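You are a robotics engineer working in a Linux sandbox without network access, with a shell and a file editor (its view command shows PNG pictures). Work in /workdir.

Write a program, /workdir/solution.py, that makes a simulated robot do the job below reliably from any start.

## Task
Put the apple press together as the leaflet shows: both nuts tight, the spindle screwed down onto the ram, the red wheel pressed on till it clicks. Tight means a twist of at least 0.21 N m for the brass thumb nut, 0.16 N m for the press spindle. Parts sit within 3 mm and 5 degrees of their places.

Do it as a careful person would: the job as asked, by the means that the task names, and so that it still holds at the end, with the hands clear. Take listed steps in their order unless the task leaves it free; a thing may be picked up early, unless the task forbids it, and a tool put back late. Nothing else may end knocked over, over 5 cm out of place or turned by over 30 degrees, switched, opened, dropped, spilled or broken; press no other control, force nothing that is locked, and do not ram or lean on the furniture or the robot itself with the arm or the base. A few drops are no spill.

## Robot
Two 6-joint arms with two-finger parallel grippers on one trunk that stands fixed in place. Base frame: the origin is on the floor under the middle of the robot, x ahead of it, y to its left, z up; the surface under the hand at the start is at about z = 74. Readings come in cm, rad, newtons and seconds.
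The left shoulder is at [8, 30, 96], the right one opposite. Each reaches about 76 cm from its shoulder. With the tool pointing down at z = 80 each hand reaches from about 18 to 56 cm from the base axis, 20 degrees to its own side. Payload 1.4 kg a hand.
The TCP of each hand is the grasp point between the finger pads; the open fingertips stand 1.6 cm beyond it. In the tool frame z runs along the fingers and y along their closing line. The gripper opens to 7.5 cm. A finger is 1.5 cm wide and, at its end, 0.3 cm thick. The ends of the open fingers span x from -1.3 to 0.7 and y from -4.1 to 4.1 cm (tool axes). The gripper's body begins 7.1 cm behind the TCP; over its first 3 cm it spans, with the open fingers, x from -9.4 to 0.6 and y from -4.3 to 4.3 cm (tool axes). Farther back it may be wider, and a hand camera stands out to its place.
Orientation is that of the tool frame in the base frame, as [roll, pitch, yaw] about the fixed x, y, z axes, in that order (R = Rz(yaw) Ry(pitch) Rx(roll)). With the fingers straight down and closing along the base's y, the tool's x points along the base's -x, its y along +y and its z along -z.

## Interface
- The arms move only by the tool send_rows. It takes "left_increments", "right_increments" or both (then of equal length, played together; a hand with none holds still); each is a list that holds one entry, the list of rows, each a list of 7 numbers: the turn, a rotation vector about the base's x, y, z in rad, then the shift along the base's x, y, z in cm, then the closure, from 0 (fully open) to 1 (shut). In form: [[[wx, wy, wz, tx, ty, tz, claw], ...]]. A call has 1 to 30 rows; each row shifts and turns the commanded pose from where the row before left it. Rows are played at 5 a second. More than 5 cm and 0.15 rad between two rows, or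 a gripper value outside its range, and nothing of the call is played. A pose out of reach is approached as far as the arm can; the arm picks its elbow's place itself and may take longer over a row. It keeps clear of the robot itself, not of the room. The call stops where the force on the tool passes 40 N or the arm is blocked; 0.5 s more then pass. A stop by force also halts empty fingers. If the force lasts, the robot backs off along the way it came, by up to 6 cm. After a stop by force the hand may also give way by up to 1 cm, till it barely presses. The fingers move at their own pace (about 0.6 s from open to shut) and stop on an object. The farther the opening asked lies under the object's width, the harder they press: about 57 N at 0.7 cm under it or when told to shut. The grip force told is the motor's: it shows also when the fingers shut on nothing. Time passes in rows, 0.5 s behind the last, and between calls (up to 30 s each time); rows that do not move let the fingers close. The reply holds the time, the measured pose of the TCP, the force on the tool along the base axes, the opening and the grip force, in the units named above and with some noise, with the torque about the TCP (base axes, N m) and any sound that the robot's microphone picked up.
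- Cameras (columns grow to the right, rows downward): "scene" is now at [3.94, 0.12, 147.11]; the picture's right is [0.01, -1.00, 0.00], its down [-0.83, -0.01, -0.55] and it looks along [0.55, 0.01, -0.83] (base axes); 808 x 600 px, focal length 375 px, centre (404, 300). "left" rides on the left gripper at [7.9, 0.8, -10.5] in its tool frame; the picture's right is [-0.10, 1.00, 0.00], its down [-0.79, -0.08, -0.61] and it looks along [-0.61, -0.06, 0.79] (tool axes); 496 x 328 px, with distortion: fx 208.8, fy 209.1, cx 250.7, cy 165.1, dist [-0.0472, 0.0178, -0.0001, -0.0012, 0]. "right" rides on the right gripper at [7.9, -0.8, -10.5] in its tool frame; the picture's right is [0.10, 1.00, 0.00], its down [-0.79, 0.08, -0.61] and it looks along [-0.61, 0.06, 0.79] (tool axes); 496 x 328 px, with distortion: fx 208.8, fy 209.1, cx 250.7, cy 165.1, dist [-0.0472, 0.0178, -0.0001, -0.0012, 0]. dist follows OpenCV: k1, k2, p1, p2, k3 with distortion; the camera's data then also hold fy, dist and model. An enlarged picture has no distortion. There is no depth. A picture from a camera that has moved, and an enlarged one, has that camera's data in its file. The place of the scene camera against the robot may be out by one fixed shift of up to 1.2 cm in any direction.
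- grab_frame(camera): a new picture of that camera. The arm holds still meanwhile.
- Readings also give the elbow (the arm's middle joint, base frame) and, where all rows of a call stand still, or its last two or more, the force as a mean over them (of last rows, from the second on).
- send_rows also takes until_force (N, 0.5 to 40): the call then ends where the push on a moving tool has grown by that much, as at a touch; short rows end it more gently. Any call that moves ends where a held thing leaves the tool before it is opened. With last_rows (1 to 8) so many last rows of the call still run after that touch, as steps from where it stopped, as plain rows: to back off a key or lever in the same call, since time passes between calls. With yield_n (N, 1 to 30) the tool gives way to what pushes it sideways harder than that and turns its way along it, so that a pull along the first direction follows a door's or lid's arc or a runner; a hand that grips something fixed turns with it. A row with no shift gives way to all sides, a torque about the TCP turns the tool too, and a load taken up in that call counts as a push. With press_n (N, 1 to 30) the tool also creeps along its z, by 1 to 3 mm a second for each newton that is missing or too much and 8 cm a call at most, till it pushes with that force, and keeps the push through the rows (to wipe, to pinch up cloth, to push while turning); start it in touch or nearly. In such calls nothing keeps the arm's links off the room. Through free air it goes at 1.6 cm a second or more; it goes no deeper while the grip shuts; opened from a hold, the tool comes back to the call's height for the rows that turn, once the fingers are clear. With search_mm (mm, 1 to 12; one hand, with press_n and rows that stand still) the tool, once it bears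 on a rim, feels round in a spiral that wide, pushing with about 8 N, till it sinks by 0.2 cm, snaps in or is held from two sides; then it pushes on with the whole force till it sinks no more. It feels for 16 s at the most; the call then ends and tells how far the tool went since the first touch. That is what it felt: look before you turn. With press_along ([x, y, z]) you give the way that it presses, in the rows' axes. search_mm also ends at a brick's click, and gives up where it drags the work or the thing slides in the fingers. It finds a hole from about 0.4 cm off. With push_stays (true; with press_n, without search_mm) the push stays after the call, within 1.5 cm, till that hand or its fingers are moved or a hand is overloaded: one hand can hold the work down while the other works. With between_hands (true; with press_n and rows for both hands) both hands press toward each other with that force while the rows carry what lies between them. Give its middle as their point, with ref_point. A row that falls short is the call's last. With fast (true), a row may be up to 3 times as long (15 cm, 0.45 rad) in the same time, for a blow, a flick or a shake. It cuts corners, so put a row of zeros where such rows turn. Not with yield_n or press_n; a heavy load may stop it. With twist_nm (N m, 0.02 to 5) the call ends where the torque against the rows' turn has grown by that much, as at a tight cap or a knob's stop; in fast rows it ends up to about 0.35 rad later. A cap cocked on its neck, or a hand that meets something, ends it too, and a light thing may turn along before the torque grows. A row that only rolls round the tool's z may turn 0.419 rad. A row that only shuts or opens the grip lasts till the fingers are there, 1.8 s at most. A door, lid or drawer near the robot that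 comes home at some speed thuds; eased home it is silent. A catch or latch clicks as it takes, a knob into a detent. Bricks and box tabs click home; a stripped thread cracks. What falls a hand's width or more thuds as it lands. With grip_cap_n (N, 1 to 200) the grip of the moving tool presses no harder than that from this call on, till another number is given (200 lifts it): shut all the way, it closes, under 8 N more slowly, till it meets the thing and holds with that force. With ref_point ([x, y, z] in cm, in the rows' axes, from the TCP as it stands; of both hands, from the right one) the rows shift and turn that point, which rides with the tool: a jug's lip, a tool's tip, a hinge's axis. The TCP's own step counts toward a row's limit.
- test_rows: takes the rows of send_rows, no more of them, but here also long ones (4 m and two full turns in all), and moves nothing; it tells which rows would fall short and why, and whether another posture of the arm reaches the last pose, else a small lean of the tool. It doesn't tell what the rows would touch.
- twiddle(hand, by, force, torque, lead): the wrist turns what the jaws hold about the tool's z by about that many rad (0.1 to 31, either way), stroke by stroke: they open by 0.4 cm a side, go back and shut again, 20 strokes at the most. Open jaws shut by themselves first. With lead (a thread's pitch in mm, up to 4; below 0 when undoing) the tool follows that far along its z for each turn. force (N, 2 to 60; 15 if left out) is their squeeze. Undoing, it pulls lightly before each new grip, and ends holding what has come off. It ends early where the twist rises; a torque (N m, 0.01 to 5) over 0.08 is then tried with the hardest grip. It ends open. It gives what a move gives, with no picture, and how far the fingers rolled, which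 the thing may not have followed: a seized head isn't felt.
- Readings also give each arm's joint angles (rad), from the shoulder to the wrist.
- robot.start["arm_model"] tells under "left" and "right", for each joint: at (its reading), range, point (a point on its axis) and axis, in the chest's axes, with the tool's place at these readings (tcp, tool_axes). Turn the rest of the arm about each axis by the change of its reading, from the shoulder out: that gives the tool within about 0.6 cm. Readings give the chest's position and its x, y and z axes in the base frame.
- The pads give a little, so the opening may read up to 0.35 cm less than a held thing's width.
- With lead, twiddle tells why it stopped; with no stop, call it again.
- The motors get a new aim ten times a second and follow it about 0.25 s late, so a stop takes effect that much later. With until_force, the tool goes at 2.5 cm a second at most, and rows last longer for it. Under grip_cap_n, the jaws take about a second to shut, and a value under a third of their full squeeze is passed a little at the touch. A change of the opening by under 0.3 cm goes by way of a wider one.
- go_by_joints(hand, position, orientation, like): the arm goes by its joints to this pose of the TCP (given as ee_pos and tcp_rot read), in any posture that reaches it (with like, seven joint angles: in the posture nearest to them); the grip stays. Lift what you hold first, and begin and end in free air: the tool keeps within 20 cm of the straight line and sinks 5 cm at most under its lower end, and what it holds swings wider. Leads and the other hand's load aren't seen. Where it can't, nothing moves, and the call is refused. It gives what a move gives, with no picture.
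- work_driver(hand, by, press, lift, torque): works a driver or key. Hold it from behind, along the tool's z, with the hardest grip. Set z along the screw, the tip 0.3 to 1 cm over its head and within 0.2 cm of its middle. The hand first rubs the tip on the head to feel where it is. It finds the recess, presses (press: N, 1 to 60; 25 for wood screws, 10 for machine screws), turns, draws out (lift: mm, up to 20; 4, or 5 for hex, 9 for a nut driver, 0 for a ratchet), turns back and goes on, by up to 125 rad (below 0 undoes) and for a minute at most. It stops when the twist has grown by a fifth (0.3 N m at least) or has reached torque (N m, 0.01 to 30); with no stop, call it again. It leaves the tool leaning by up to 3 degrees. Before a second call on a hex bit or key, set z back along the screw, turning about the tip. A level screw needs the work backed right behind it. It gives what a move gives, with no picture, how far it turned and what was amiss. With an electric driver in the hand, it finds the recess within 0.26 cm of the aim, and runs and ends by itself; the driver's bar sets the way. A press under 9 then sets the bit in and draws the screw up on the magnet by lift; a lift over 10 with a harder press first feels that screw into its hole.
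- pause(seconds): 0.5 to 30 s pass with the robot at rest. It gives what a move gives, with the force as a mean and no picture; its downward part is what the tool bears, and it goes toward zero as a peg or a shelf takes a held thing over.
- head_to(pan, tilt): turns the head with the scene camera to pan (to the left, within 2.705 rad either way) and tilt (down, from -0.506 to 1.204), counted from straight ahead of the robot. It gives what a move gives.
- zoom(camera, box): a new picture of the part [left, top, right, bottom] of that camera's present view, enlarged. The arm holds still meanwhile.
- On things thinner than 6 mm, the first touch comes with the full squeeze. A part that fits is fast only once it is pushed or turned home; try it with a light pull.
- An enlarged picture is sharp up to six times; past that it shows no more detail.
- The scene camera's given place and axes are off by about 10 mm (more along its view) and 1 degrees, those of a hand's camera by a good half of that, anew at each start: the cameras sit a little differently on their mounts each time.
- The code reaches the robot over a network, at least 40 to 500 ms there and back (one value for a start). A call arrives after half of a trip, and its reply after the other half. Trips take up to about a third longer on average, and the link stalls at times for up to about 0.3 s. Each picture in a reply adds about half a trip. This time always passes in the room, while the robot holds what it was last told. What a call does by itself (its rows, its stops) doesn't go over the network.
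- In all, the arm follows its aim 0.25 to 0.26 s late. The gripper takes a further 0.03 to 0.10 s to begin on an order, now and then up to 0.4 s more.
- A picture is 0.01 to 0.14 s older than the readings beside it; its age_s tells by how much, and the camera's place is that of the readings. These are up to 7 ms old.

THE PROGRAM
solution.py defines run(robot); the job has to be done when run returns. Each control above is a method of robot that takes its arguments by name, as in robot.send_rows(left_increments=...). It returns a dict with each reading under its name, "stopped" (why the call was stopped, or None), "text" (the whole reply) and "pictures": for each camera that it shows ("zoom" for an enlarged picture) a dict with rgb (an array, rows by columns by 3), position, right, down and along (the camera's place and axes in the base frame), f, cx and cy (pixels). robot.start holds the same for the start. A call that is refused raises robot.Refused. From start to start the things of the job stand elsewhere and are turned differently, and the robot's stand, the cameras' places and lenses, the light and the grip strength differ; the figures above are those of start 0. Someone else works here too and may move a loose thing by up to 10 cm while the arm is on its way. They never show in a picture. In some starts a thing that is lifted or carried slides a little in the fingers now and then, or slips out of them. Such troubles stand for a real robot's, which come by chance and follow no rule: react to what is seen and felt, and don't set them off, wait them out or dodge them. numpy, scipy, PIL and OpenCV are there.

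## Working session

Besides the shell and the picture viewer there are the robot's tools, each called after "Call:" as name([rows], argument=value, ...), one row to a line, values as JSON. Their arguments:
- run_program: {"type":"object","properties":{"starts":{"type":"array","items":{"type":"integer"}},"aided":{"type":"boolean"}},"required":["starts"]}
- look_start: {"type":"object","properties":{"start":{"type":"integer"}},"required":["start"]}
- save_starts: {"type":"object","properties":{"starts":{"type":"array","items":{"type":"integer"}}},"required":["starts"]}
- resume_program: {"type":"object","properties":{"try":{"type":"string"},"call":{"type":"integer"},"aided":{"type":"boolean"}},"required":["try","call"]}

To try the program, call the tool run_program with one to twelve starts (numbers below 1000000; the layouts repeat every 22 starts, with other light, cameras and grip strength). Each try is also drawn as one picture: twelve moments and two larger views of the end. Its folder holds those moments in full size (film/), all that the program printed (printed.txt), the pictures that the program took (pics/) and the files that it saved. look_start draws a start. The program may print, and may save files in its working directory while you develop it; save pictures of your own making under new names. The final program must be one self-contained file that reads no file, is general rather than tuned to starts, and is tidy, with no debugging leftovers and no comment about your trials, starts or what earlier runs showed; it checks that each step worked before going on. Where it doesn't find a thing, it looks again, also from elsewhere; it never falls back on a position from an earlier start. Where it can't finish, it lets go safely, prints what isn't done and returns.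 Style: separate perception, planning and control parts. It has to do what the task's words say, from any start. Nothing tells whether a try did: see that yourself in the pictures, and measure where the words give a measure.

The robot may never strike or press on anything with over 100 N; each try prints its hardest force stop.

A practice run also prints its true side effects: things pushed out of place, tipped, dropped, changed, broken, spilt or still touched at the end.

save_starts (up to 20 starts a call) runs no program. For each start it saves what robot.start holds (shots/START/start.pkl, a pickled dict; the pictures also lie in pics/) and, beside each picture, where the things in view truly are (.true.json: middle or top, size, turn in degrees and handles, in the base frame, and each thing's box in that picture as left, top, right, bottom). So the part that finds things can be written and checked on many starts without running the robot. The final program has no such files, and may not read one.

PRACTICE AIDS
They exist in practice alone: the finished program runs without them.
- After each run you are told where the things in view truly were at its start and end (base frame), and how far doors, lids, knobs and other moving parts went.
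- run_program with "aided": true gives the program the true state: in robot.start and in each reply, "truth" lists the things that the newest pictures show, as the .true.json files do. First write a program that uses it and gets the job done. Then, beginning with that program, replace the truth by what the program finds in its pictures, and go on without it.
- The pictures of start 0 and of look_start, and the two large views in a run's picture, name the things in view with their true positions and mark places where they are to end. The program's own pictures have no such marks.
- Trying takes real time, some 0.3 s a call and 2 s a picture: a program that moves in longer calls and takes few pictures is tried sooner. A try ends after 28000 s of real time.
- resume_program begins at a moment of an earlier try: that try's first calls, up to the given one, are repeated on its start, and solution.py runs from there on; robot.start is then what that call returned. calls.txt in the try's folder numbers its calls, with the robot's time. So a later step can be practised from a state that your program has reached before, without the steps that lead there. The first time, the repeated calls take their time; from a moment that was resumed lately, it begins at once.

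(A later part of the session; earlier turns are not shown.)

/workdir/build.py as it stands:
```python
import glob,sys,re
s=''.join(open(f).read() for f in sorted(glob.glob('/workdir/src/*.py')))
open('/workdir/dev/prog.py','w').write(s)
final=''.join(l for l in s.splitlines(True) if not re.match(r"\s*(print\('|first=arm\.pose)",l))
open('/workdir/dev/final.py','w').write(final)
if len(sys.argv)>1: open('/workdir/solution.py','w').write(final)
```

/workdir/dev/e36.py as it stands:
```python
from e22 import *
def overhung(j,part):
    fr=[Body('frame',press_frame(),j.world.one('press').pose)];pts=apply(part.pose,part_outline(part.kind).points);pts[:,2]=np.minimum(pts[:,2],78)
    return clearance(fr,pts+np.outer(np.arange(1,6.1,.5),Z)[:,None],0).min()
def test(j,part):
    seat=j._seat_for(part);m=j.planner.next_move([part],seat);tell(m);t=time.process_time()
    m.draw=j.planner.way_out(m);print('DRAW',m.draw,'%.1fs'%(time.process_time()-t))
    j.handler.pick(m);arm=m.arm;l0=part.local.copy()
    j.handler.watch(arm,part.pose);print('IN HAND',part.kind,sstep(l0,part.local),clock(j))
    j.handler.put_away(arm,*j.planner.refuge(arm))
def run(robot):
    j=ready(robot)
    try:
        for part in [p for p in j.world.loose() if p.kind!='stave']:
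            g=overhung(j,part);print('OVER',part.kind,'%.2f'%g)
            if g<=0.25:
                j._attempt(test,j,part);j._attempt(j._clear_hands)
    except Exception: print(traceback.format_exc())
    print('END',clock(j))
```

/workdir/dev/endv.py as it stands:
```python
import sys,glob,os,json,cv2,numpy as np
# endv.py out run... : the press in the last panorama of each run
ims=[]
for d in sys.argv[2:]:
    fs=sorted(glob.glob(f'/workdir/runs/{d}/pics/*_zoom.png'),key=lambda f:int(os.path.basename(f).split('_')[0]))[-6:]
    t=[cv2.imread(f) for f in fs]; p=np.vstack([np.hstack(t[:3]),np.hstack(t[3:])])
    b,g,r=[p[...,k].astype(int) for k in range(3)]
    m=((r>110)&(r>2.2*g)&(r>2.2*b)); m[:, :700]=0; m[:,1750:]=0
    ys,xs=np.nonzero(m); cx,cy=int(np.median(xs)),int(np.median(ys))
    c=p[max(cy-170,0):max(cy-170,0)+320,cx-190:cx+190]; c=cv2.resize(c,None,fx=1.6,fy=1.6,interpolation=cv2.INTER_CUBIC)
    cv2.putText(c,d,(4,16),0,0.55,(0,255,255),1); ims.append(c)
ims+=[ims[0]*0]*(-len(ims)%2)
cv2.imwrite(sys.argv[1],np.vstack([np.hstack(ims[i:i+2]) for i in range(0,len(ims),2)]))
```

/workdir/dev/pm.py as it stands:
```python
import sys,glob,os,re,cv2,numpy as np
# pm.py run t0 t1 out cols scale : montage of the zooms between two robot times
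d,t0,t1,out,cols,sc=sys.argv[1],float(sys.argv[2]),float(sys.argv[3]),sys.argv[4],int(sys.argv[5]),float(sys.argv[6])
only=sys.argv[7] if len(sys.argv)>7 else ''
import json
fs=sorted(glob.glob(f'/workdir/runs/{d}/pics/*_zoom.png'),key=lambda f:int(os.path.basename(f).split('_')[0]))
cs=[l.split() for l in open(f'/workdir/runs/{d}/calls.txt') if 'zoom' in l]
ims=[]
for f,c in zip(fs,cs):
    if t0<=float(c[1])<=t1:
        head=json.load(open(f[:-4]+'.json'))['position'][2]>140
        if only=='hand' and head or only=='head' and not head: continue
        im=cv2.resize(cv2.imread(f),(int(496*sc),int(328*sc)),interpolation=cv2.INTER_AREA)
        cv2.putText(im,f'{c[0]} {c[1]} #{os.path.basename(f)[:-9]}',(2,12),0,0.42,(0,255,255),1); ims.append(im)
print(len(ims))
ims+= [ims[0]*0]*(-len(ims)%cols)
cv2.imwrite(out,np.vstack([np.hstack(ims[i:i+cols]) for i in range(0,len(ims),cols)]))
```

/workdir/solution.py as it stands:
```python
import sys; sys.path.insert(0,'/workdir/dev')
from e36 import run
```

View /workdir/v/p19.png

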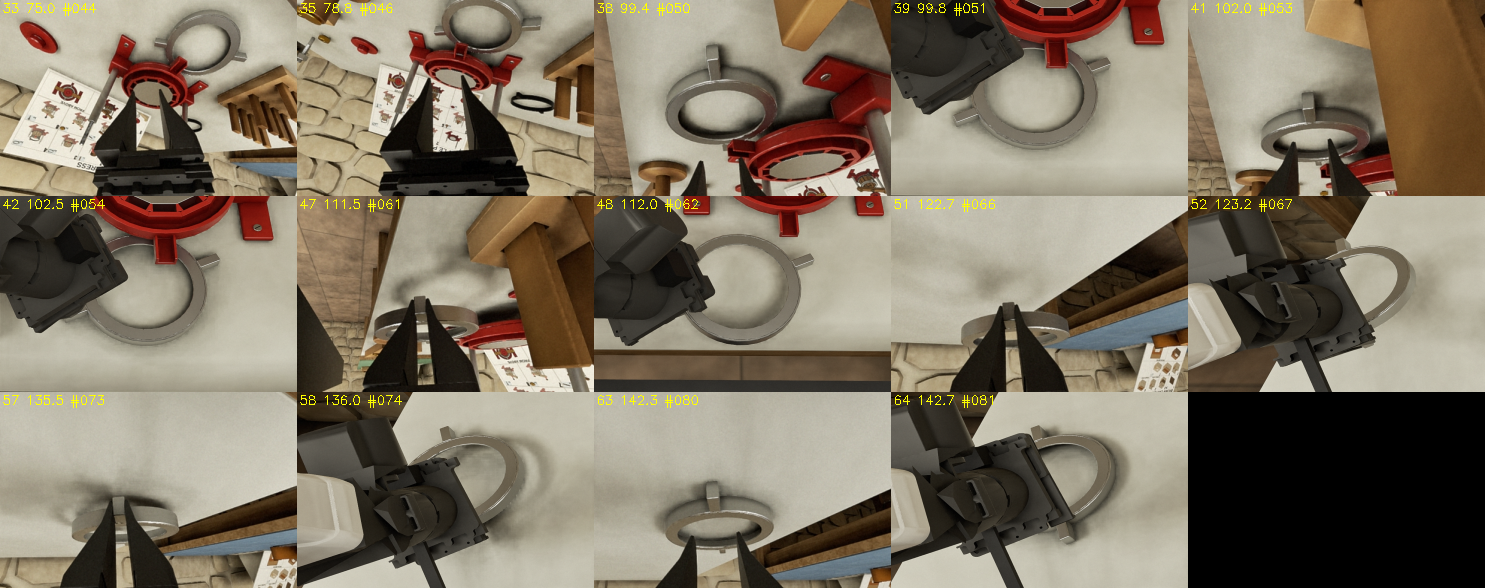

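```bash
cd /workdir; python3 build.py x; cp solution.py dev/final_072.py; diff dev/final_069.py solution.py; python3 -c "import solution"; for r in $(ls runs | cut -c1-3 | uniq -c | awk '$1>5{print $2}'); do echo $r $(stat -c '%y' runs/${r}_*/solution.py | cut -c12-19 | sort | tr '\n' ' '); done
```

```text
1991c1991
<     """One arm takes a part from where it is to a station."""
---
>     """One arm takes a part from where it is to a station; it may first draw the part sideways."""
1996c1996
<         self.rating = grasp.merit + get.rating + put.rating
---
>         self.rating, self.draw = grasp.merit + get.rating + put.rating, None
2191a2192,2216
>     def way_out(self, move):
>         """The shift that draws a part out from under the tray or the spout; None if there is no need or no way."""
>         press, obstacles = self.world.one("press"), self.world.obstacles(move.part)
>         frame, others = [Body("frame", press_frame(), press.pose)], [body for body in obstacles if body is not press]
>         points = apply(move.get.where, part_outline(move.part.kind).points)
>         points[:, 2] = np.minimum(points[:, 2], TABLE_TOP + 4)  # the top of a tall part stands for its stem
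>         rise, shares = np.outer(np.arange(1, 6.1, 0.5), Z), np.linspace(0, 1, 9)
> 
>         def gaps(bodies, offsets):
>             return clearance(bodies, points + offsets[:, None], 0)
> 
>         def gets_no_closer(bodies, shift):
>             along = gaps(bodies, np.outer(shares, shift))
>             return along.min() > min(along[0], 0.5) - 0.1
> 
>         if move.part.kind == "stave" or points[:, 2].min() > TABLE_TOP + 1 or gaps(frame, rise).min() > 0.25:
>             return None
>         shifts = [length * heading(bearing * DEG) + 0.6 * Z for length in range(1, 10) for bearing in range(0, 360, 15)]
>         shifts = [shift for shift in shifts if gaps(frame, shift + rise).min() > 1.0
>                   and gets_no_closer(frame, shift) and gets_no_closer(others, shift)]
>         space, tool, ratings = Space(move.arm, obstacles, move.grasp.width), move.get.where @ move.grasp.tool, np.zeros(len(shifts))
>         for share, offsets in ((0.5, [0 * Z]), (1, [0 * Z, 4 * Z])) if shifts else ():
>             ratings = self._rate(space, np.array([shifted(tool, share * shift) for shift in shifts]), offsets, ratings)
>         return shifts[np.argmax(ratings - 0.3 * np.linalg.norm(shifts, axis=1))] if np.isfinite(ratings).any() else None
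> 
2463a2489,2492
> class Stopped(Setback):
>     """A move near the work was cut short."""
> 
> 
2505c2534
<             raise Setback(f"the {arm.name} arm was stopped: {stopped}")
---
>             raise Stopped(f"the {arm.name} arm was stopped: {stopped}")
2549a2579,2580
>         if move.draw is not None:
>             self.reach(arm, shifted(arm.pose, move.draw), 0.5, 0.7)
3037c3068,3073
<         self.handler.pick(move)
---
>         move.draw = self.planner.way_out(move)
>         try:
>             self.handler.pick(move)
>         except Stopped:
>             self.planner.failed += [(move.arm, move.grasp)] * 3  # a grasp that ran into something is shunned the more
>             raise
014 01:22:11 01:22:12 01:22:13 01:22:13 01:22:35 01:22:36 01:22:36 01:22:37 01:22:58
015 01:23:35 01:23:35 01:23:37 01:23:39 01:23:58 01:24:00 01:24:01 01:24:05 01:24:21
045 07:11:28 07:11:28 07:11:29 07:11:31 07:11:59 07:12:00 07:12:00 07:12:00
049 09:29:15 09:29:16 09:29:16 09:29:16 09:29:36 09:29:39 09:29:39 09:29:40
070 19:21:05 19:21:06 19:21:06 19:21:07 19:21:32 19:21:36
```

Call:
run_program(starts=[48,63,61,78,42,35])

```text
start 48: the program ran to its end; ended at 2554 s after 1287 calls; force stops 0; side effects: none; picture: runs/072_start48/film.png
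truly, at the start (base frame, cm): oak stave middle [34.3, 33.3, 79.6], turned -90.0 degrees; oak stave middle [34.3, 29.1, 79.6], turned -90.0 degrees; oak stave middle [34.3, 24.9, 79.6], turned -90.0 degrees; oak stave middle [34.3, 20.7, 79.6], turned -90.0 degrees; oak stave middle [39.5, 33.3, 79.6], turned -90.0 degrees; oak stave middle [39.5, 29.1, 79.6], turned -90.0 degrees; oak stave middle [39.5, 24.9, 79.6], turned -90.0 degrees; oak stave middle [39.5, 20.7, 79.6], turned -90.0 degrees; oak stave middle [44.7, 33.3, 79.6], turned -90.0 degrees; oak stave middle [44.7, 29.1, 79.6], turned -90.0 degrees; oak stave middle [44.7, 24.9, 79.6], turned -90.0 degrees; oak stave middle [44.7, 20.7, 79.6], turned -90.0 degrees; black hoop middle [62.1, 36.3, 74.8], turned 109.0 degrees; flanged hoop middle [37.8, -2.3, 74.8], turned 80.0 degrees; pressing ram middle [49.5, -49.3, 78.9], turned 176.0 degrees; cross beam middle [34.9, -34.3, 75.6], turned -94.0 degrees
truly, at the end (base frame, cm): oak stave middle [46.4, 0.0, 83.0], turned 90.0 degrees; oak stave middle [47.2, 2.8, 83.0], turned -120.0 degrees; oak stave middle [49.2, 4.9, 83.0], turned -150.0 degrees; oak stave middle [56.9, -2.8, 83.0], turned -120.0 degrees; oak stave middle [57.6, 0.0, 83.0], turned -90.0 degrees; oak stave middle [54.8, -4.9, 83.0], turned -150.0 degrees; oak stave middle [56.8, 2.8, 83.0], turned -60.0 degrees; oak stave middle [54.8, 4.9, 83.0], turned -30.0 degrees; oak stave middle [52.0, 5.6, 83.0], turned 0.0 degrees; oak stave middle [49.2, -4.9, 83.0], turned -30.0 degrees; oak stave middle [47.1, -2.8, 83.0], turned -60.0 degrees; oak stave middle [52.0, -5.6, 83.0], turned 0.0 degrees; black hoop middle [52.1, -0.1, 80.8], turned -180.0 degrees; flanged hoop middle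 [52.0, 0.0, 87.5], turned 0.0 degrees; pressing ram middle [51.8, -0.2, 84.9], turned -134.0 degrees; cross beam middle [52.0, 0.1, 93.1], turned -91.0 degrees
Setback at 896 s: the black hoop is not where it was
The press is assembled.

start 63: the program ran to its end; ended at 2024 s after 1100 calls; force stops 0; side effects: none; picture: runs/072_start63/film.png
truly, at the start (base frame, cm): oak stave middle [29.3, 23.3, 79.6], turned -90.0 degrees; oak stave middle [29.3, 19.1, 79.6], turned -90.0 degrees; oak stave middle [29.3, 14.9, 79.6], turned -90.0 degrees; oak stave middle [29.3, 10.7, 79.6], turned -90.0 degrees; oak stave middle [34.5, 23.3, 79.6], turned -90.0 degrees; oak stave middle [34.5, 19.1, 79.6], turned -90.0 degrees; oak stave middle [34.5, 14.9, 79.6], turned -90.0 degrees; oak stave middle [34.5, 10.7, 79.6], turned -90.0 degrees; oak stave middle [39.7, 23.3, 79.6], turned -90.0 degrees; oak stave middle [39.7, 19.1, 79.6], turned -90.0 degrees; oak stave middle [39.7, 14.9, 79.6], turned -90.0 degrees; oak stave middle [39.7, 10.7, 79.6], turned -90.0 degrees; black hoop middle [64.4, 16.8, 74.8], turned 52.0 degrees; flanged hoop middle [33.6, -7.7, 74.8], turned 114.0 degrees; pressing ram middle [33.5, -27.8, 78.9], turned -54.0 degrees; cross beam middle [26.8, -50.3, 75.6], turned 81.0 degrees
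truly, at the end (base frame, cm): oak stave middle [42.2, -7.2, 83.0], turned -121.0 degrees; oak stave middle [51.8, -12.8, 83.0], turned -119.0 degrees; oak stave middle [49.7, -5.3, 83.0], turned 150.0 degrees; oak stave middle [52.6, -10.0, 83.0], turned -90.0 degrees; oak stave middle [44.2, -5.1, 83.0], turned -150.0 degrees; oak stave middle [44.2, -14.8, 83.0], turned 150.0 degrees; oak stave middle [49.8, -14.8, 83.0], turned -150.0 degrees; oak stave middle [47.0, -4.4, 83.0], turned 180.0 degrees; oak stave middle [42.2, -12.8, 83.0], turned -59.0 degrees; oak stave middle [41.4, -10.0, 83.0], turned -90.0 degrees; oak stave middle [47.0, -15.6, 83.0], turned 180.0 degrees; oak stave middle [51.7, -7.3, 83.0], turned -60.0 degrees; black hoop middle [47.1, -9.9, 80.8], turned 0.0 degrees; flanged hoop middle [47.0, -10.1, 87.5], turned 180.0 degrees; pressing ram middle [47.1, -9.9, 84.9], turned -54.0 degrees; cross beam middle [47.1, -9.9, 93.1], turned -90.0 degrees
The press is assembled.

start 61: the program ran to its end; ended at 1357 s after 739 calls; force stops 0; side effects: none; picture: runs/072_start61/film.png
truly, at the start (base frame, cm): oak stave middle [34.3, 33.3, 79.6], turned -90.0 degrees; oak stave middle [34.3, 29.1, 79.6], turned -90.0 degrees; oak stave middle [34.3, 24.9, 79.6], turned -90.0 degrees; oak stave middle [34.3, 20.7, 79.6], turned -90.0 degrees; oak stave middle [39.5, 33.3, 79.6], turned -90.0 degrees; oak stave middle [39.5, 29.1, 79.6], turned -90.0 degrees; oak stave middle [39.5, 24.9, 79.6], turned -90.0 degrees; oak stave middle [39.5, 20.7, 79.6], turned -90.0 degrees; oak stave middle [44.7, 33.3, 79.6], turned -90.0 degrees; oak stave middle [44.7, 29.1, 79.6], turned -90.0 degrees; oak stave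 middle [44.7, 24.9, 79.6], turned -90.0 degrees; oak stave middle [44.7, 20.7, 79.6], turned -90.0 degrees; black hoop middle [61.2, 29.0, 74.8], turned 165.0 degrees; flanged hoop middle [59.5, -23.6, 74.8], turned -89.0 degrees; pressing ram middle [42.3, 2.9, 78.9], turned -76.0 degrees; cross beam middle [48.1, -50.8, 75.6], turned -103.0 degrees
truly, at the end (base frame, cm): oak stave middle [49.2, 4.9, 83.0], turned -150.0 degrees; oak stave middle [47.1, 2.8, 83.0], turned -120.0 degrees; oak stave middle [52.0, -5.6, 83.0], turned -180.0 degrees; oak stave middle [57.6, 0.0, 83.0], turned -90.0 degrees; oak stave middle [60.4, -34.9, 74.5], turned -101.0 degrees; oak stave middle [54.8, -4.8, 83.0], turned -149.0 degrees; oak stave middle [54.7, 4.7, 83.0], turned -30.0 degrees; oak stave middle [56.9, 2.8, 83.0], turned -60.0 degrees; oak stave middle [52.0, 5.5, 83.0], turned 180.0 degrees; oak stave middle [46.4, 0.0, 83.0], turned 90.0 degrees; oak stave middle [49.2, -4.9, 83.0], turned -30.0 degrees; oak stave middle [47.2, -2.8, 83.0], turned -60.0 degrees; black hoop middle [51.9, -0.1, 80.8], turned -180.0 degrees; flanged hoop middle [62.8, -29.0, 75.4], turned -60.0 degrees; pressing ram middle [33.9, -48.6, 78.9], turned 114.0 degrees; cross beam middle [48.1, -50.8, 75.6], turned -103.0 degrees
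Setback at 1210 s: the flanged hoop does not go into its place
Setback at 1264 s: no way to get the stave to its place
Setback at 1276 s: no way to get the stave to its place
Setback at 1285 s: no way to get the stave to its place
Setback at 1294 s: no way to get the stave to its place
Setback at 1302 s: no way to get the stave to its place
Setback at 1311 s: no way to get the stave to its place
Setback at 1320 s: no way to get the stave to its place
Setback at 1328 s: no way to get the stave to its place
Setback at 1337 s: no way to get the stave to its place
Setback at 1346 s: no way to get the stave to its place
Not done: stave (not fitted), flanged hoop (not fitted), ram (not fitted), beam (not fitted), nut (not fitted), nut (not fitted), spindle (not fitted), wheel (not fitted)

start 78: the program ran to its end; ended at 3018 s after 1323 calls; force stops 0; side effects: none; picture: runs/072_start78/film.png
truly, at the start (base frame, cm): oak stave middle [34.3, 33.3, 79.6], turned -90.0 degrees; oak stave middle [34.3, 29.1, 79.6], turned -90.0 degrees; oak stave middle [34.3, 24.9, 79.6], turned -90.0 degrees; oak stave middle [34.3, 20.7, 79.6], turned -90.0 degrees; oak stave middle [39.5, 33.3, 79.6], turned -90.0 degrees; oak stave middle [39.5, 29.1, 79.6], turned -90.0 degrees; oak stave middle [39.5, 24.9, 79.6], turned -90.0 degrees; oak stave middle [39.5, 20.7, 79.6], turned -90.0 degrees; oak stave middle [44.7, 33.3, 79.6], turned -90.0 degrees; oak stave middle [44.7, 29.1, 79.6], turned -90.0 degrees; oak stave middle [44.7, 24.9, 79.6], turned -90.0 degrees; oak stave middle [44.7, 20.7, 79.6], turned -90.0 degrees; black hoop middle [36.8, 4.9, 74.8], turned -42.0 degrees; flanged hoop middle [60.1, -26.0, 74.8], turned -173.0 degrees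; pressing ram middle [43.5, -21.0, 78.9], turned -90.0 degrees; cross beam middle [33.1, -30.5, 75.6], turned -80.0 degrees
truly, at the end (base frame, cm): oak stave middle [47.2, 2.8, 83.0], turned -120.0 degrees; oak stave middle [49.3, 4.7, 83.0], turned -150.0 degrees; oak stave middle [56.9, -2.8, 83.0], turned -120.0 degrees; oak stave middle [57.6, 0.0, 83.0], turned -90.0 degrees; oak stave middle [52.0, 5.6, 83.0], turned -179.0 degrees; oak stave middle [46.4, 0.0, 83.0], turned 89.0 degrees; oak stave middle [54.8, 4.8, 83.0], turned -30.0 degrees; oak stave middle [56.8, 2.8, 83.0], turned -60.0 degrees; oak stave middle [49.2, -4.9, 83.0], turned 150.0 degrees; oak stave middle [54.8, -4.8, 83.0], turned -150.0 degrees; oak stave middle [47.2, -2.8, 83.0], turned -60.0 degrees; oak stave middle [52.0, -5.6, 83.0], turned -180.0 degrees; black hoop middle [52.1, -0.1, 80.8], turned 0.0 degrees; flanged hoop middle [52.1, 0.1, 87.5], turned -180.0 degrees; pressing ram middle [52.1, 0.0, 84.9], turned -70.0 degrees; cross beam middle [52.0, -0.1, 93.1], turned -90.0 degrees
Setback at 1068 s: no clear way for the left arm
The press is assembled.

start 42: the program ran to its end; ended at 2731 s after 1384 calls; force stops 0; side effects: none; picture: runs/072_start42/film.png
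truly, at the start (base frame, cm): oak stave middle [34.3, 23.3, 79.6], turned -90.0 degrees; oak stave middle [34.3, 19.1, 79.6], turned -90.0 degrees; oak stave middle [34.3, 14.9, 79.6], turned -90.0 degrees; oak stave middle [34.3, 10.7, 79.6], turned -90.0 degrees; oak stave middle [39.5, 23.3, 79.6], turned -90.0 degrees; oak stave middle [39.5, 19.1, 79.6], turned -90.0 degrees; oak stave middle [39.5, 14.9, 79.6], turned -90.0 degrees; oak stave middle [39.5, 10.7, 79.6], turned -90.0 degrees; oak stave middle [44.7, 23.3, 79.6], turned -90.0 degrees; oak stave middle [44.7, 19.1, 79.6], turned -90.0 degrees; oak stave middle [44.7, 14.9, 79.6], turned -90.0 degrees; oak stave middle [44.7, 10.7, 79.6], turned -90.0 degrees; black hoop middle [62.8, 14.1, 74.8], turned -97.0 degrees; flanged hoop middle [55.3, -34.1, 74.8], turned -95.0 degrees; pressing ram middle [36.0, -10.7, 78.9], turned 28.0 degrees; cross beam middle [33.6, -35.9, 75.6], turned -95.0 degrees
truly, at the end (base frame, cm): oak stave middle [46.4, -10.0, 83.0], turned -90.0 degrees; oak stave middle [47.2, -7.2, 83.0], turned -120.0 degrees; oak stave middle [56.8, -12.8, 83.0], turned -120.0 degrees; oak stave middle [56.8, -7.2, 83.0], turned -60.0 degrees; oak stave middle [54.8, -14.8, 83.0], turned -150.0 degrees; oak stave middle [52.0, -4.4, 83.0], turned 180.0 degrees; oak stave middle [52.0, -15.6, 83.0], turned 180.0 degrees; oak stave middle [57.6, -10.0, 83.0], turned -90.0 degrees; oak stave middle [47.1, -12.8, 83.0], turned -60.0 degrees; oak stave middle [49.2, -5.2, 83.0], turned -150.0 degrees; oak stave middle [49.2, -14.9, 83.0], turned 150.0 degrees; oak stave middle [54.8, -5.2, 83.0], turned -30.0 degrees; black hoop middle [52.1, -10.1, 80.8], turned -180.0 degrees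; flanged hoop middle [52.1, -10.0, 87.4], turned 0.0 degrees; pressing ram middle [51.9, -10.1, 84.9], turned 25.0 degrees; cross beam middle [52.1, -10.0, 93.1], turned 90.0 degrees
Setback at 1842 s: the nut does not go into its place
The press is assembled.

start 35: the program ran to its end; ended at 2890 s after 1411 calls; force stops 0; side effects: none; picture: runs/072_start35/film.png
truly, at the start (base frame, cm): oak stave middle [34.3, 33.3, 79.6], turned -90.0 degrees; oak stave middle [34.3, 29.1, 79.6], turned -90.0 degrees; oak stave middle [34.3, 24.9, 79.6], turned -90.0 degrees; oak stave middle [34.3, 20.7, 79.6], turned -90.0 degrees; oak stave middle [39.5, 33.3, 79.6], turned -90.0 degrees; oak stave middle [39.5, 29.1, 79.6], turned -90.0 degrees; oak stave middle [39.5, 24.9, 79.6], turned -90.0 degrees; oak stave middle [39.5, 20.7, 79.6], turned -90.0 degrees; oak stave middle [44.7, 33.3, 79.6], turned -90.0 degrees; oak stave middle [44.7, 29.1, 79.6], turned -90.0 degrees; oak stave middle [44.7, 24.9, 79.6], turned -90.0 degrees; oak stave middle [44.7, 20.7, 79.6], turned -90.0 degrees; black hoop middle [58.0, 26.5, 74.8], turned -4.0 degrees; flanged hoop middle [61.8, -23.1, 74.8], turned -82.0 degrees; pressing ram middle [42.3, -18.7, 78.9], turned 3.0 degrees; cross beam middle [31.6, -27.2, 75.6], turned -89.0 degrees
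truly, at the end (base frame, cm): oak stave middle [52.0, -5.6, 83.0], turned 180.0 degrees; oak stave middle [47.2, 2.8, 83.0], turned -120.0 degrees; oak stave middle [49.2, 4.9, 83.0], turned -150.0 degrees; oak stave middle [56.7, -2.8, 83.0], turned -120.0 degrees; oak stave middle [54.8, 4.7, 83.0], turned 150.0 degrees; oak stave middle [57.6, 0.0, 83.0], turned -90.0 degrees; oak stave middle [54.8, -4.8, 83.0], turned -150.0 degrees; oak stave middle [56.8, 2.8, 83.0], turned -60.0 degrees; oak stave middle [47.2, -2.8, 83.0], turned 120.0 degrees; oak stave middle [49.2, -4.8, 83.0], turned -30.0 degrees; oak stave middle [52.0, 5.6, 83.0], turned 0.0 degrees; oak stave middle [46.4, 0.0, 83.0], turned -90.0 degrees; black hoop middle [52.0, 0.0, 80.8], turned 0.0 degrees; flanged hoop middle [52.2, 0.1, 87.5], turned 0.0 degrees; pressing ram middle [51.9, -0.1, 84.9], turned 24.0 degrees; cross beam middle [52.0, -0.1, 93.1], turned -90.0 degrees
Setback at 1216 s: the flanged hoop does not sit right
The press is assembled.
```

```bash
cd /workdir; python3 dev/endv.py v/end072.png 072_start48 072_start63 072_start61 072_start78 072_start42 072_start35; python3 dev/pm.py 072_start61 1040 1262 v/p61.png 7 0.43;  awk '$2>1000 && $2<1262' runs/072_start61/calls.txt | grep -v zoom | awk '{printf "%s:%s ",$1,$2}'; cat src/84_seats.py
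```

```text
32
527:1002.9 528:1005.9 529:1008.8 530:1011.1 531:1012.2 532:1015.2 533:1018.2 534:1021.2 537:1025.3 538:1028.3 539:1031.3 542:1035.4 543:1038.4 544:1041.4 545:1044.4 546:1047.4 547:1048.5 550:1052.6 551:1055.6 552:1058.6 553:1061.6 554:1064.6 557:1066.9 558:1069.9 559:1072.8 560:1075.8 563:1079.9 564:1082.9 565:1085.9 566:1088.9 567:1091.9 570:1094.3 571:1095.5 572:1098.5 573:1101.5 574:1104.4 577:1108.6 578:1111.6 579:1114.5 580:1117.5 581:1120.5 584:1122.9 585:1125.9 586:1128.9 587:1131.9 590:1136.1 591:1139.0 592:1142.0 593:1145.0 594:1148.0 597:1150.6 598:1153.6 599:1156.6 600:1159.5 603:1163.7 604:1166.7 607:1169.1 608:1172.0 609:1175.0 610:1178.0 611:1181.0 614:1185.2 615:1188.2 616:1191.2 617:1194.2 620:1198.3 621:1201.3 622:1204.3 623:1207.3 624:1210.3 625:1211.3 626:1212.3 627:1214.1 628:1219.9 629:1221.1 630:1222.2 631:1225.2 632:1228.2 635:1231.7 636:1234.3 637:1237.3 638:1240.3 639:1243.3 642:1245.6 643:1248.6 644:1250.3 645:1253.3 646:1254.3 647:1255.5 648:1257.3 

# =============================================================================
# Planning: where each part belongs
# =============================================================================

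class Thread:
    """A screw thread: its pitch and travel, the twist (N m) to tighten it by, and a grip (N) that slips not far above that."""

    def __init__(self, pitch, travel, twist, grip):
        self.pitch, self.travel, self.twist, self.grip = pitch, travel, twist, grip


THREADS = {"nut": Thread(0.125, 0.75, 0.36, 38), "spindle": Thread(0.4, 1.65, 0.34, 30)}


class Seat(Station):
    """A part's place in the press. It may lie on the axis of another part, its carrier.

    A part with much play in its seat drops the last few mm, since a push would send it off centre.
    Only the flanged hoop, on the staves' tops, has play enough to sit too far off; it is held to a closer tolerance.
    """

    CENTRED, OFF_CENTRE, PLAY = 0.2, 0.29, 0.4

    def __init__(self, kind, where, depth, within, ways=None, room=0.8, early=((0.0, 0.0),), carrier=None, drop=0.0):
        ways = ways or [[(depth + 2.5) * Z], [(depth + 1.5) * Z - 2 * X]]
        super().__init__(kind, where, [[(depth + 0.8) * Z] + way for way in ways], room, early, depth, within)
        self.thread, self.snaps, self.carrier = THREADS.get(kind), kind == "wheel", carrier
        self.drop, self.tolerance = drop, self.CENTRED if kind == "flanged hoop" else self.PLAY
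        self.part, self.tight = None, False

    @property
    def done(self):
        return self.part is not None and (self.tight or self.thread is None)

    def holds(self, part):
        """Whether a part sits here, if only loosely on the thread."""
        offset = part.position - self.where[:3, 3]
        yaw = wrap(yaw_of(part.pose) - yaw_of(self.where), PERIODS[self.kind]) if self.kind in self.TURNS else 0
        return part.kind == self.kind and np.linalg.norm(offset[:2]) < self.tolerance and tilt_of(part.pose) < 4 * DEG \
            and abs(yaw) < 3.5 * DEG and -0.5 < offset[2] < 0.27 + (self.thread.travel + 0.1 if self.thread else 0)

    def relent(self):
        """After a miss, ask for a little less of the centring."""
        self.tolerance = max(self.tolerance, min(self.tolerance + 0.03, self.OFF_CENTRE))


def stave_seats(press):
    seats = []
    for number in range(12):
        where = press.pose @ upright(0, 0, 0, number * 30 * DEG) @ pose((POCKET_RADIUS, 0, POCKET_FLOOR))
        ways = [[1.2 * where[:3, 0] + height * Z for height in (3.4, 11.5)], [3.4 * Z - 3.5 * where[:3, 0]]]
        seats.append(Seat("stave", where, RING_TOP - POCKET_FLOOR, 0.07, ways, 0.4, ((0, 0), (0.7, 0.15), (1.2, 0.4), (1.5, 0.8))))
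    return seats


def other_seats(press):
    """The seats of all parts but the staves, in the leaflet's order."""
    def at(height, y=0.0, yaw=0.0):
        return press.pose @ upright(0, y, height, yaw)

    stave_top = POCKET_FLOOR + STAVE_LENGTH
    spindle_tip = RING_TOP + RAM_HEIGHT + 0.1
    wheel_foot = spindle_tip + HEX_TOP + 0.2
    return [Seat("black hoop", at(RING_TOP), stave_top - RING_TOP, 0.07, early=((0, 0), (0.7, 0.2), (1.5, 0.5), (2.5, 1.0))),
            Seat("flanged hoop", at(stave_top - 1.4), 1.4, 0.07, drop=0.5),
            Seat("ram", at(RING_TOP), stave_top + 0.2 - RING_TOP, 0.1, early=((0, 0), (0.6, 0.4)), drop=0.8),
            Seat("beam", at(POST_TOP, yaw=90 * DEG), STUD_TOP - POST_TOP, 0.06, early=((0, 0), (0.6, 0.3), (1.2, 0.7))),
            *[Seat("nut", at(POST_TOP + BEAM_HEIGHT, side * POST_Y), STUD_TOP - POST_TOP - BEAM_HEIGHT, 0.06,
                   early=((THREADS["nut"].travel, 0),)) for side in (-1, 1)],
            Seat("spindle", at(spindle_tip), POST_TOP + BUSH_TOP - spindle_tip, 0.08,
                 early=((THREADS["spindle"].travel, 0),), carrier="beam"),
            Seat("wheel", at(wheel_foot), spindle_tip + PIN_TOP - wheel_foot, 0.06, carrier="spindle")]
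```

View /workdir/v/end072.png

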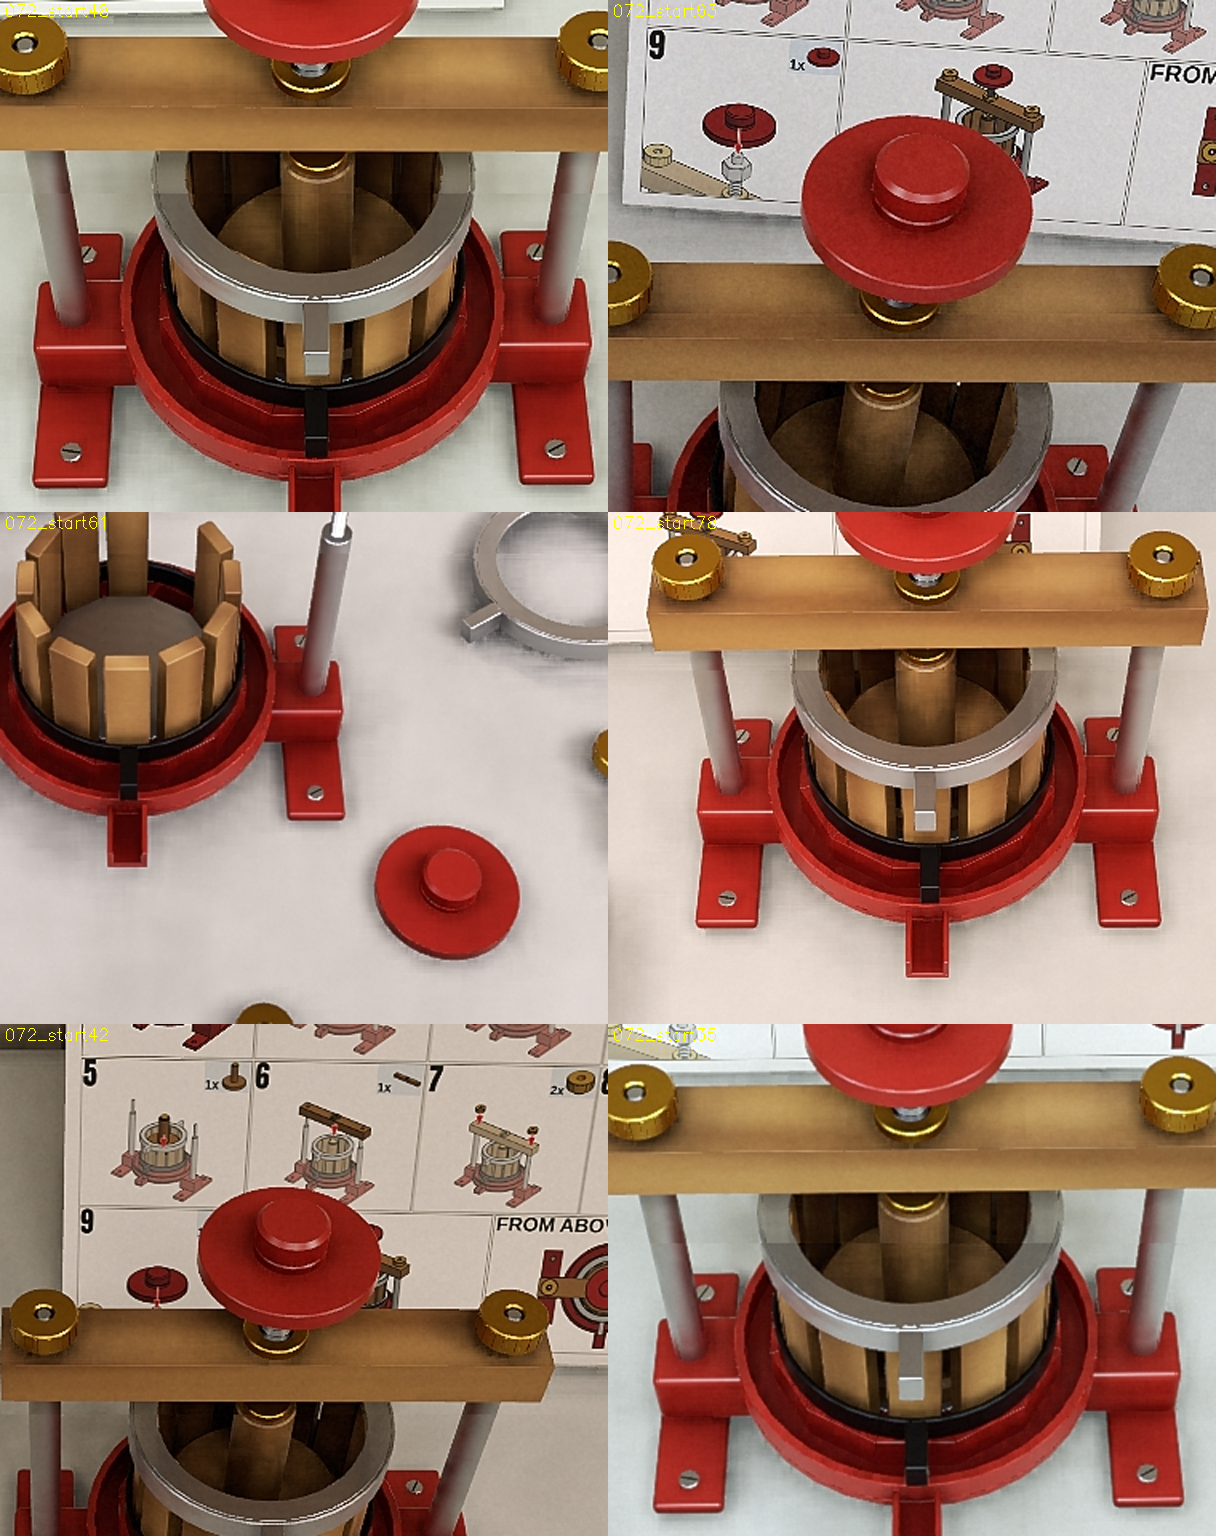

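View /workdir/v/p61.png

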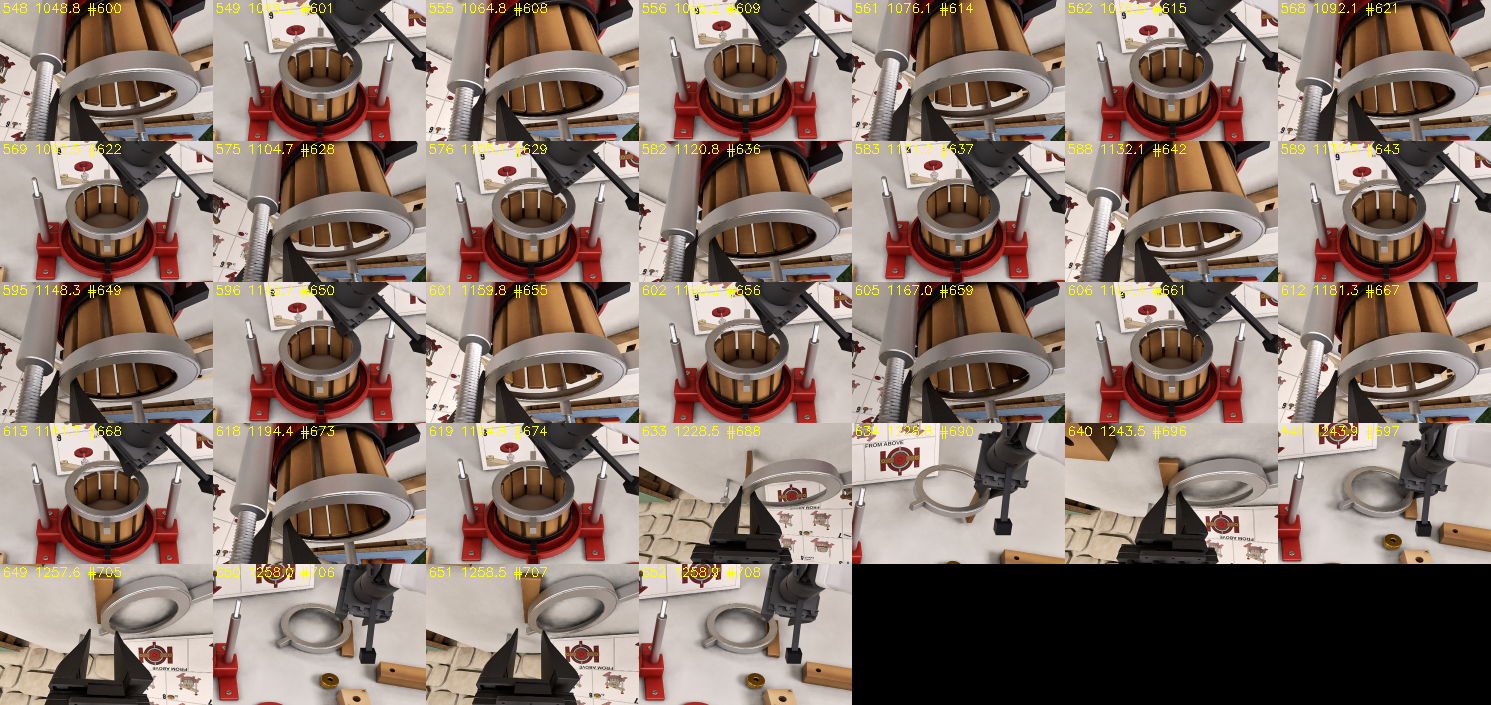

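```bash
cd /workdir; cmp solution.py dev/final_072.py && cmp solution.py runs/072_start48/solution.py && echo same; grep -n "print(\|open(\|imwrite\|pickle\|^import\|^from" solution.py; python3 dev/pm.py 070_start60 410 470 v/a.png 7 0.43 hand; python3 dev/pm.py 072_start42 1800 1900 v/b.png 7 0.43 hand; python3 -c "
import cv2,numpy as np;cv2.imwrite('v/ab.png',np.vstack([cv2.imread('v/a.png'),cv2.imread('v/b.png')]))"
```

```text
same
7:import contextlib
8:import copy
9:import functools
10:import itertools
12:import cv2
13:import numpy as np
14:from scipy.linalg import block_diag, eigh
15:from scipy.spatial import ConvexHull, KDTree
16:from scipy.spatial.transform import Rotation
2930:            print(f"Setback at {self.rig.time:.0f} s: {setback}")
2951:        print("Not done: " + (", ".join(undone) or "everything") if undone or not self.seats else "The press is assembled.")
8
13
```

View /workdir/v/ab.png

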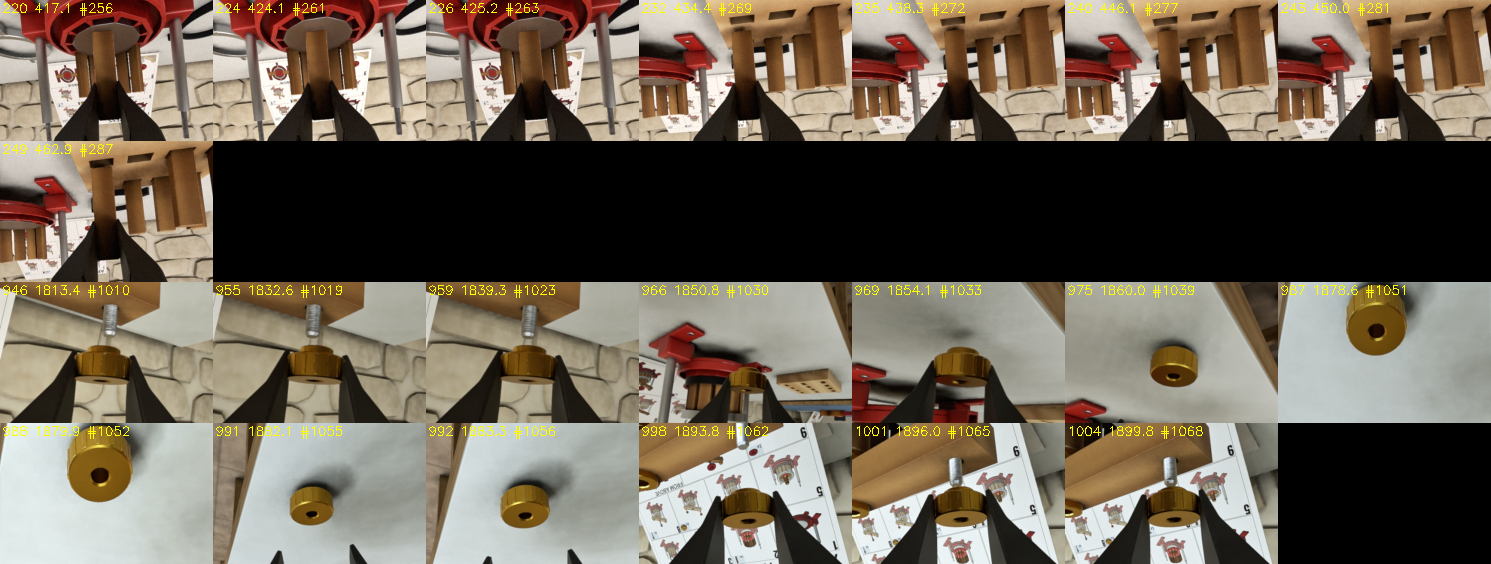

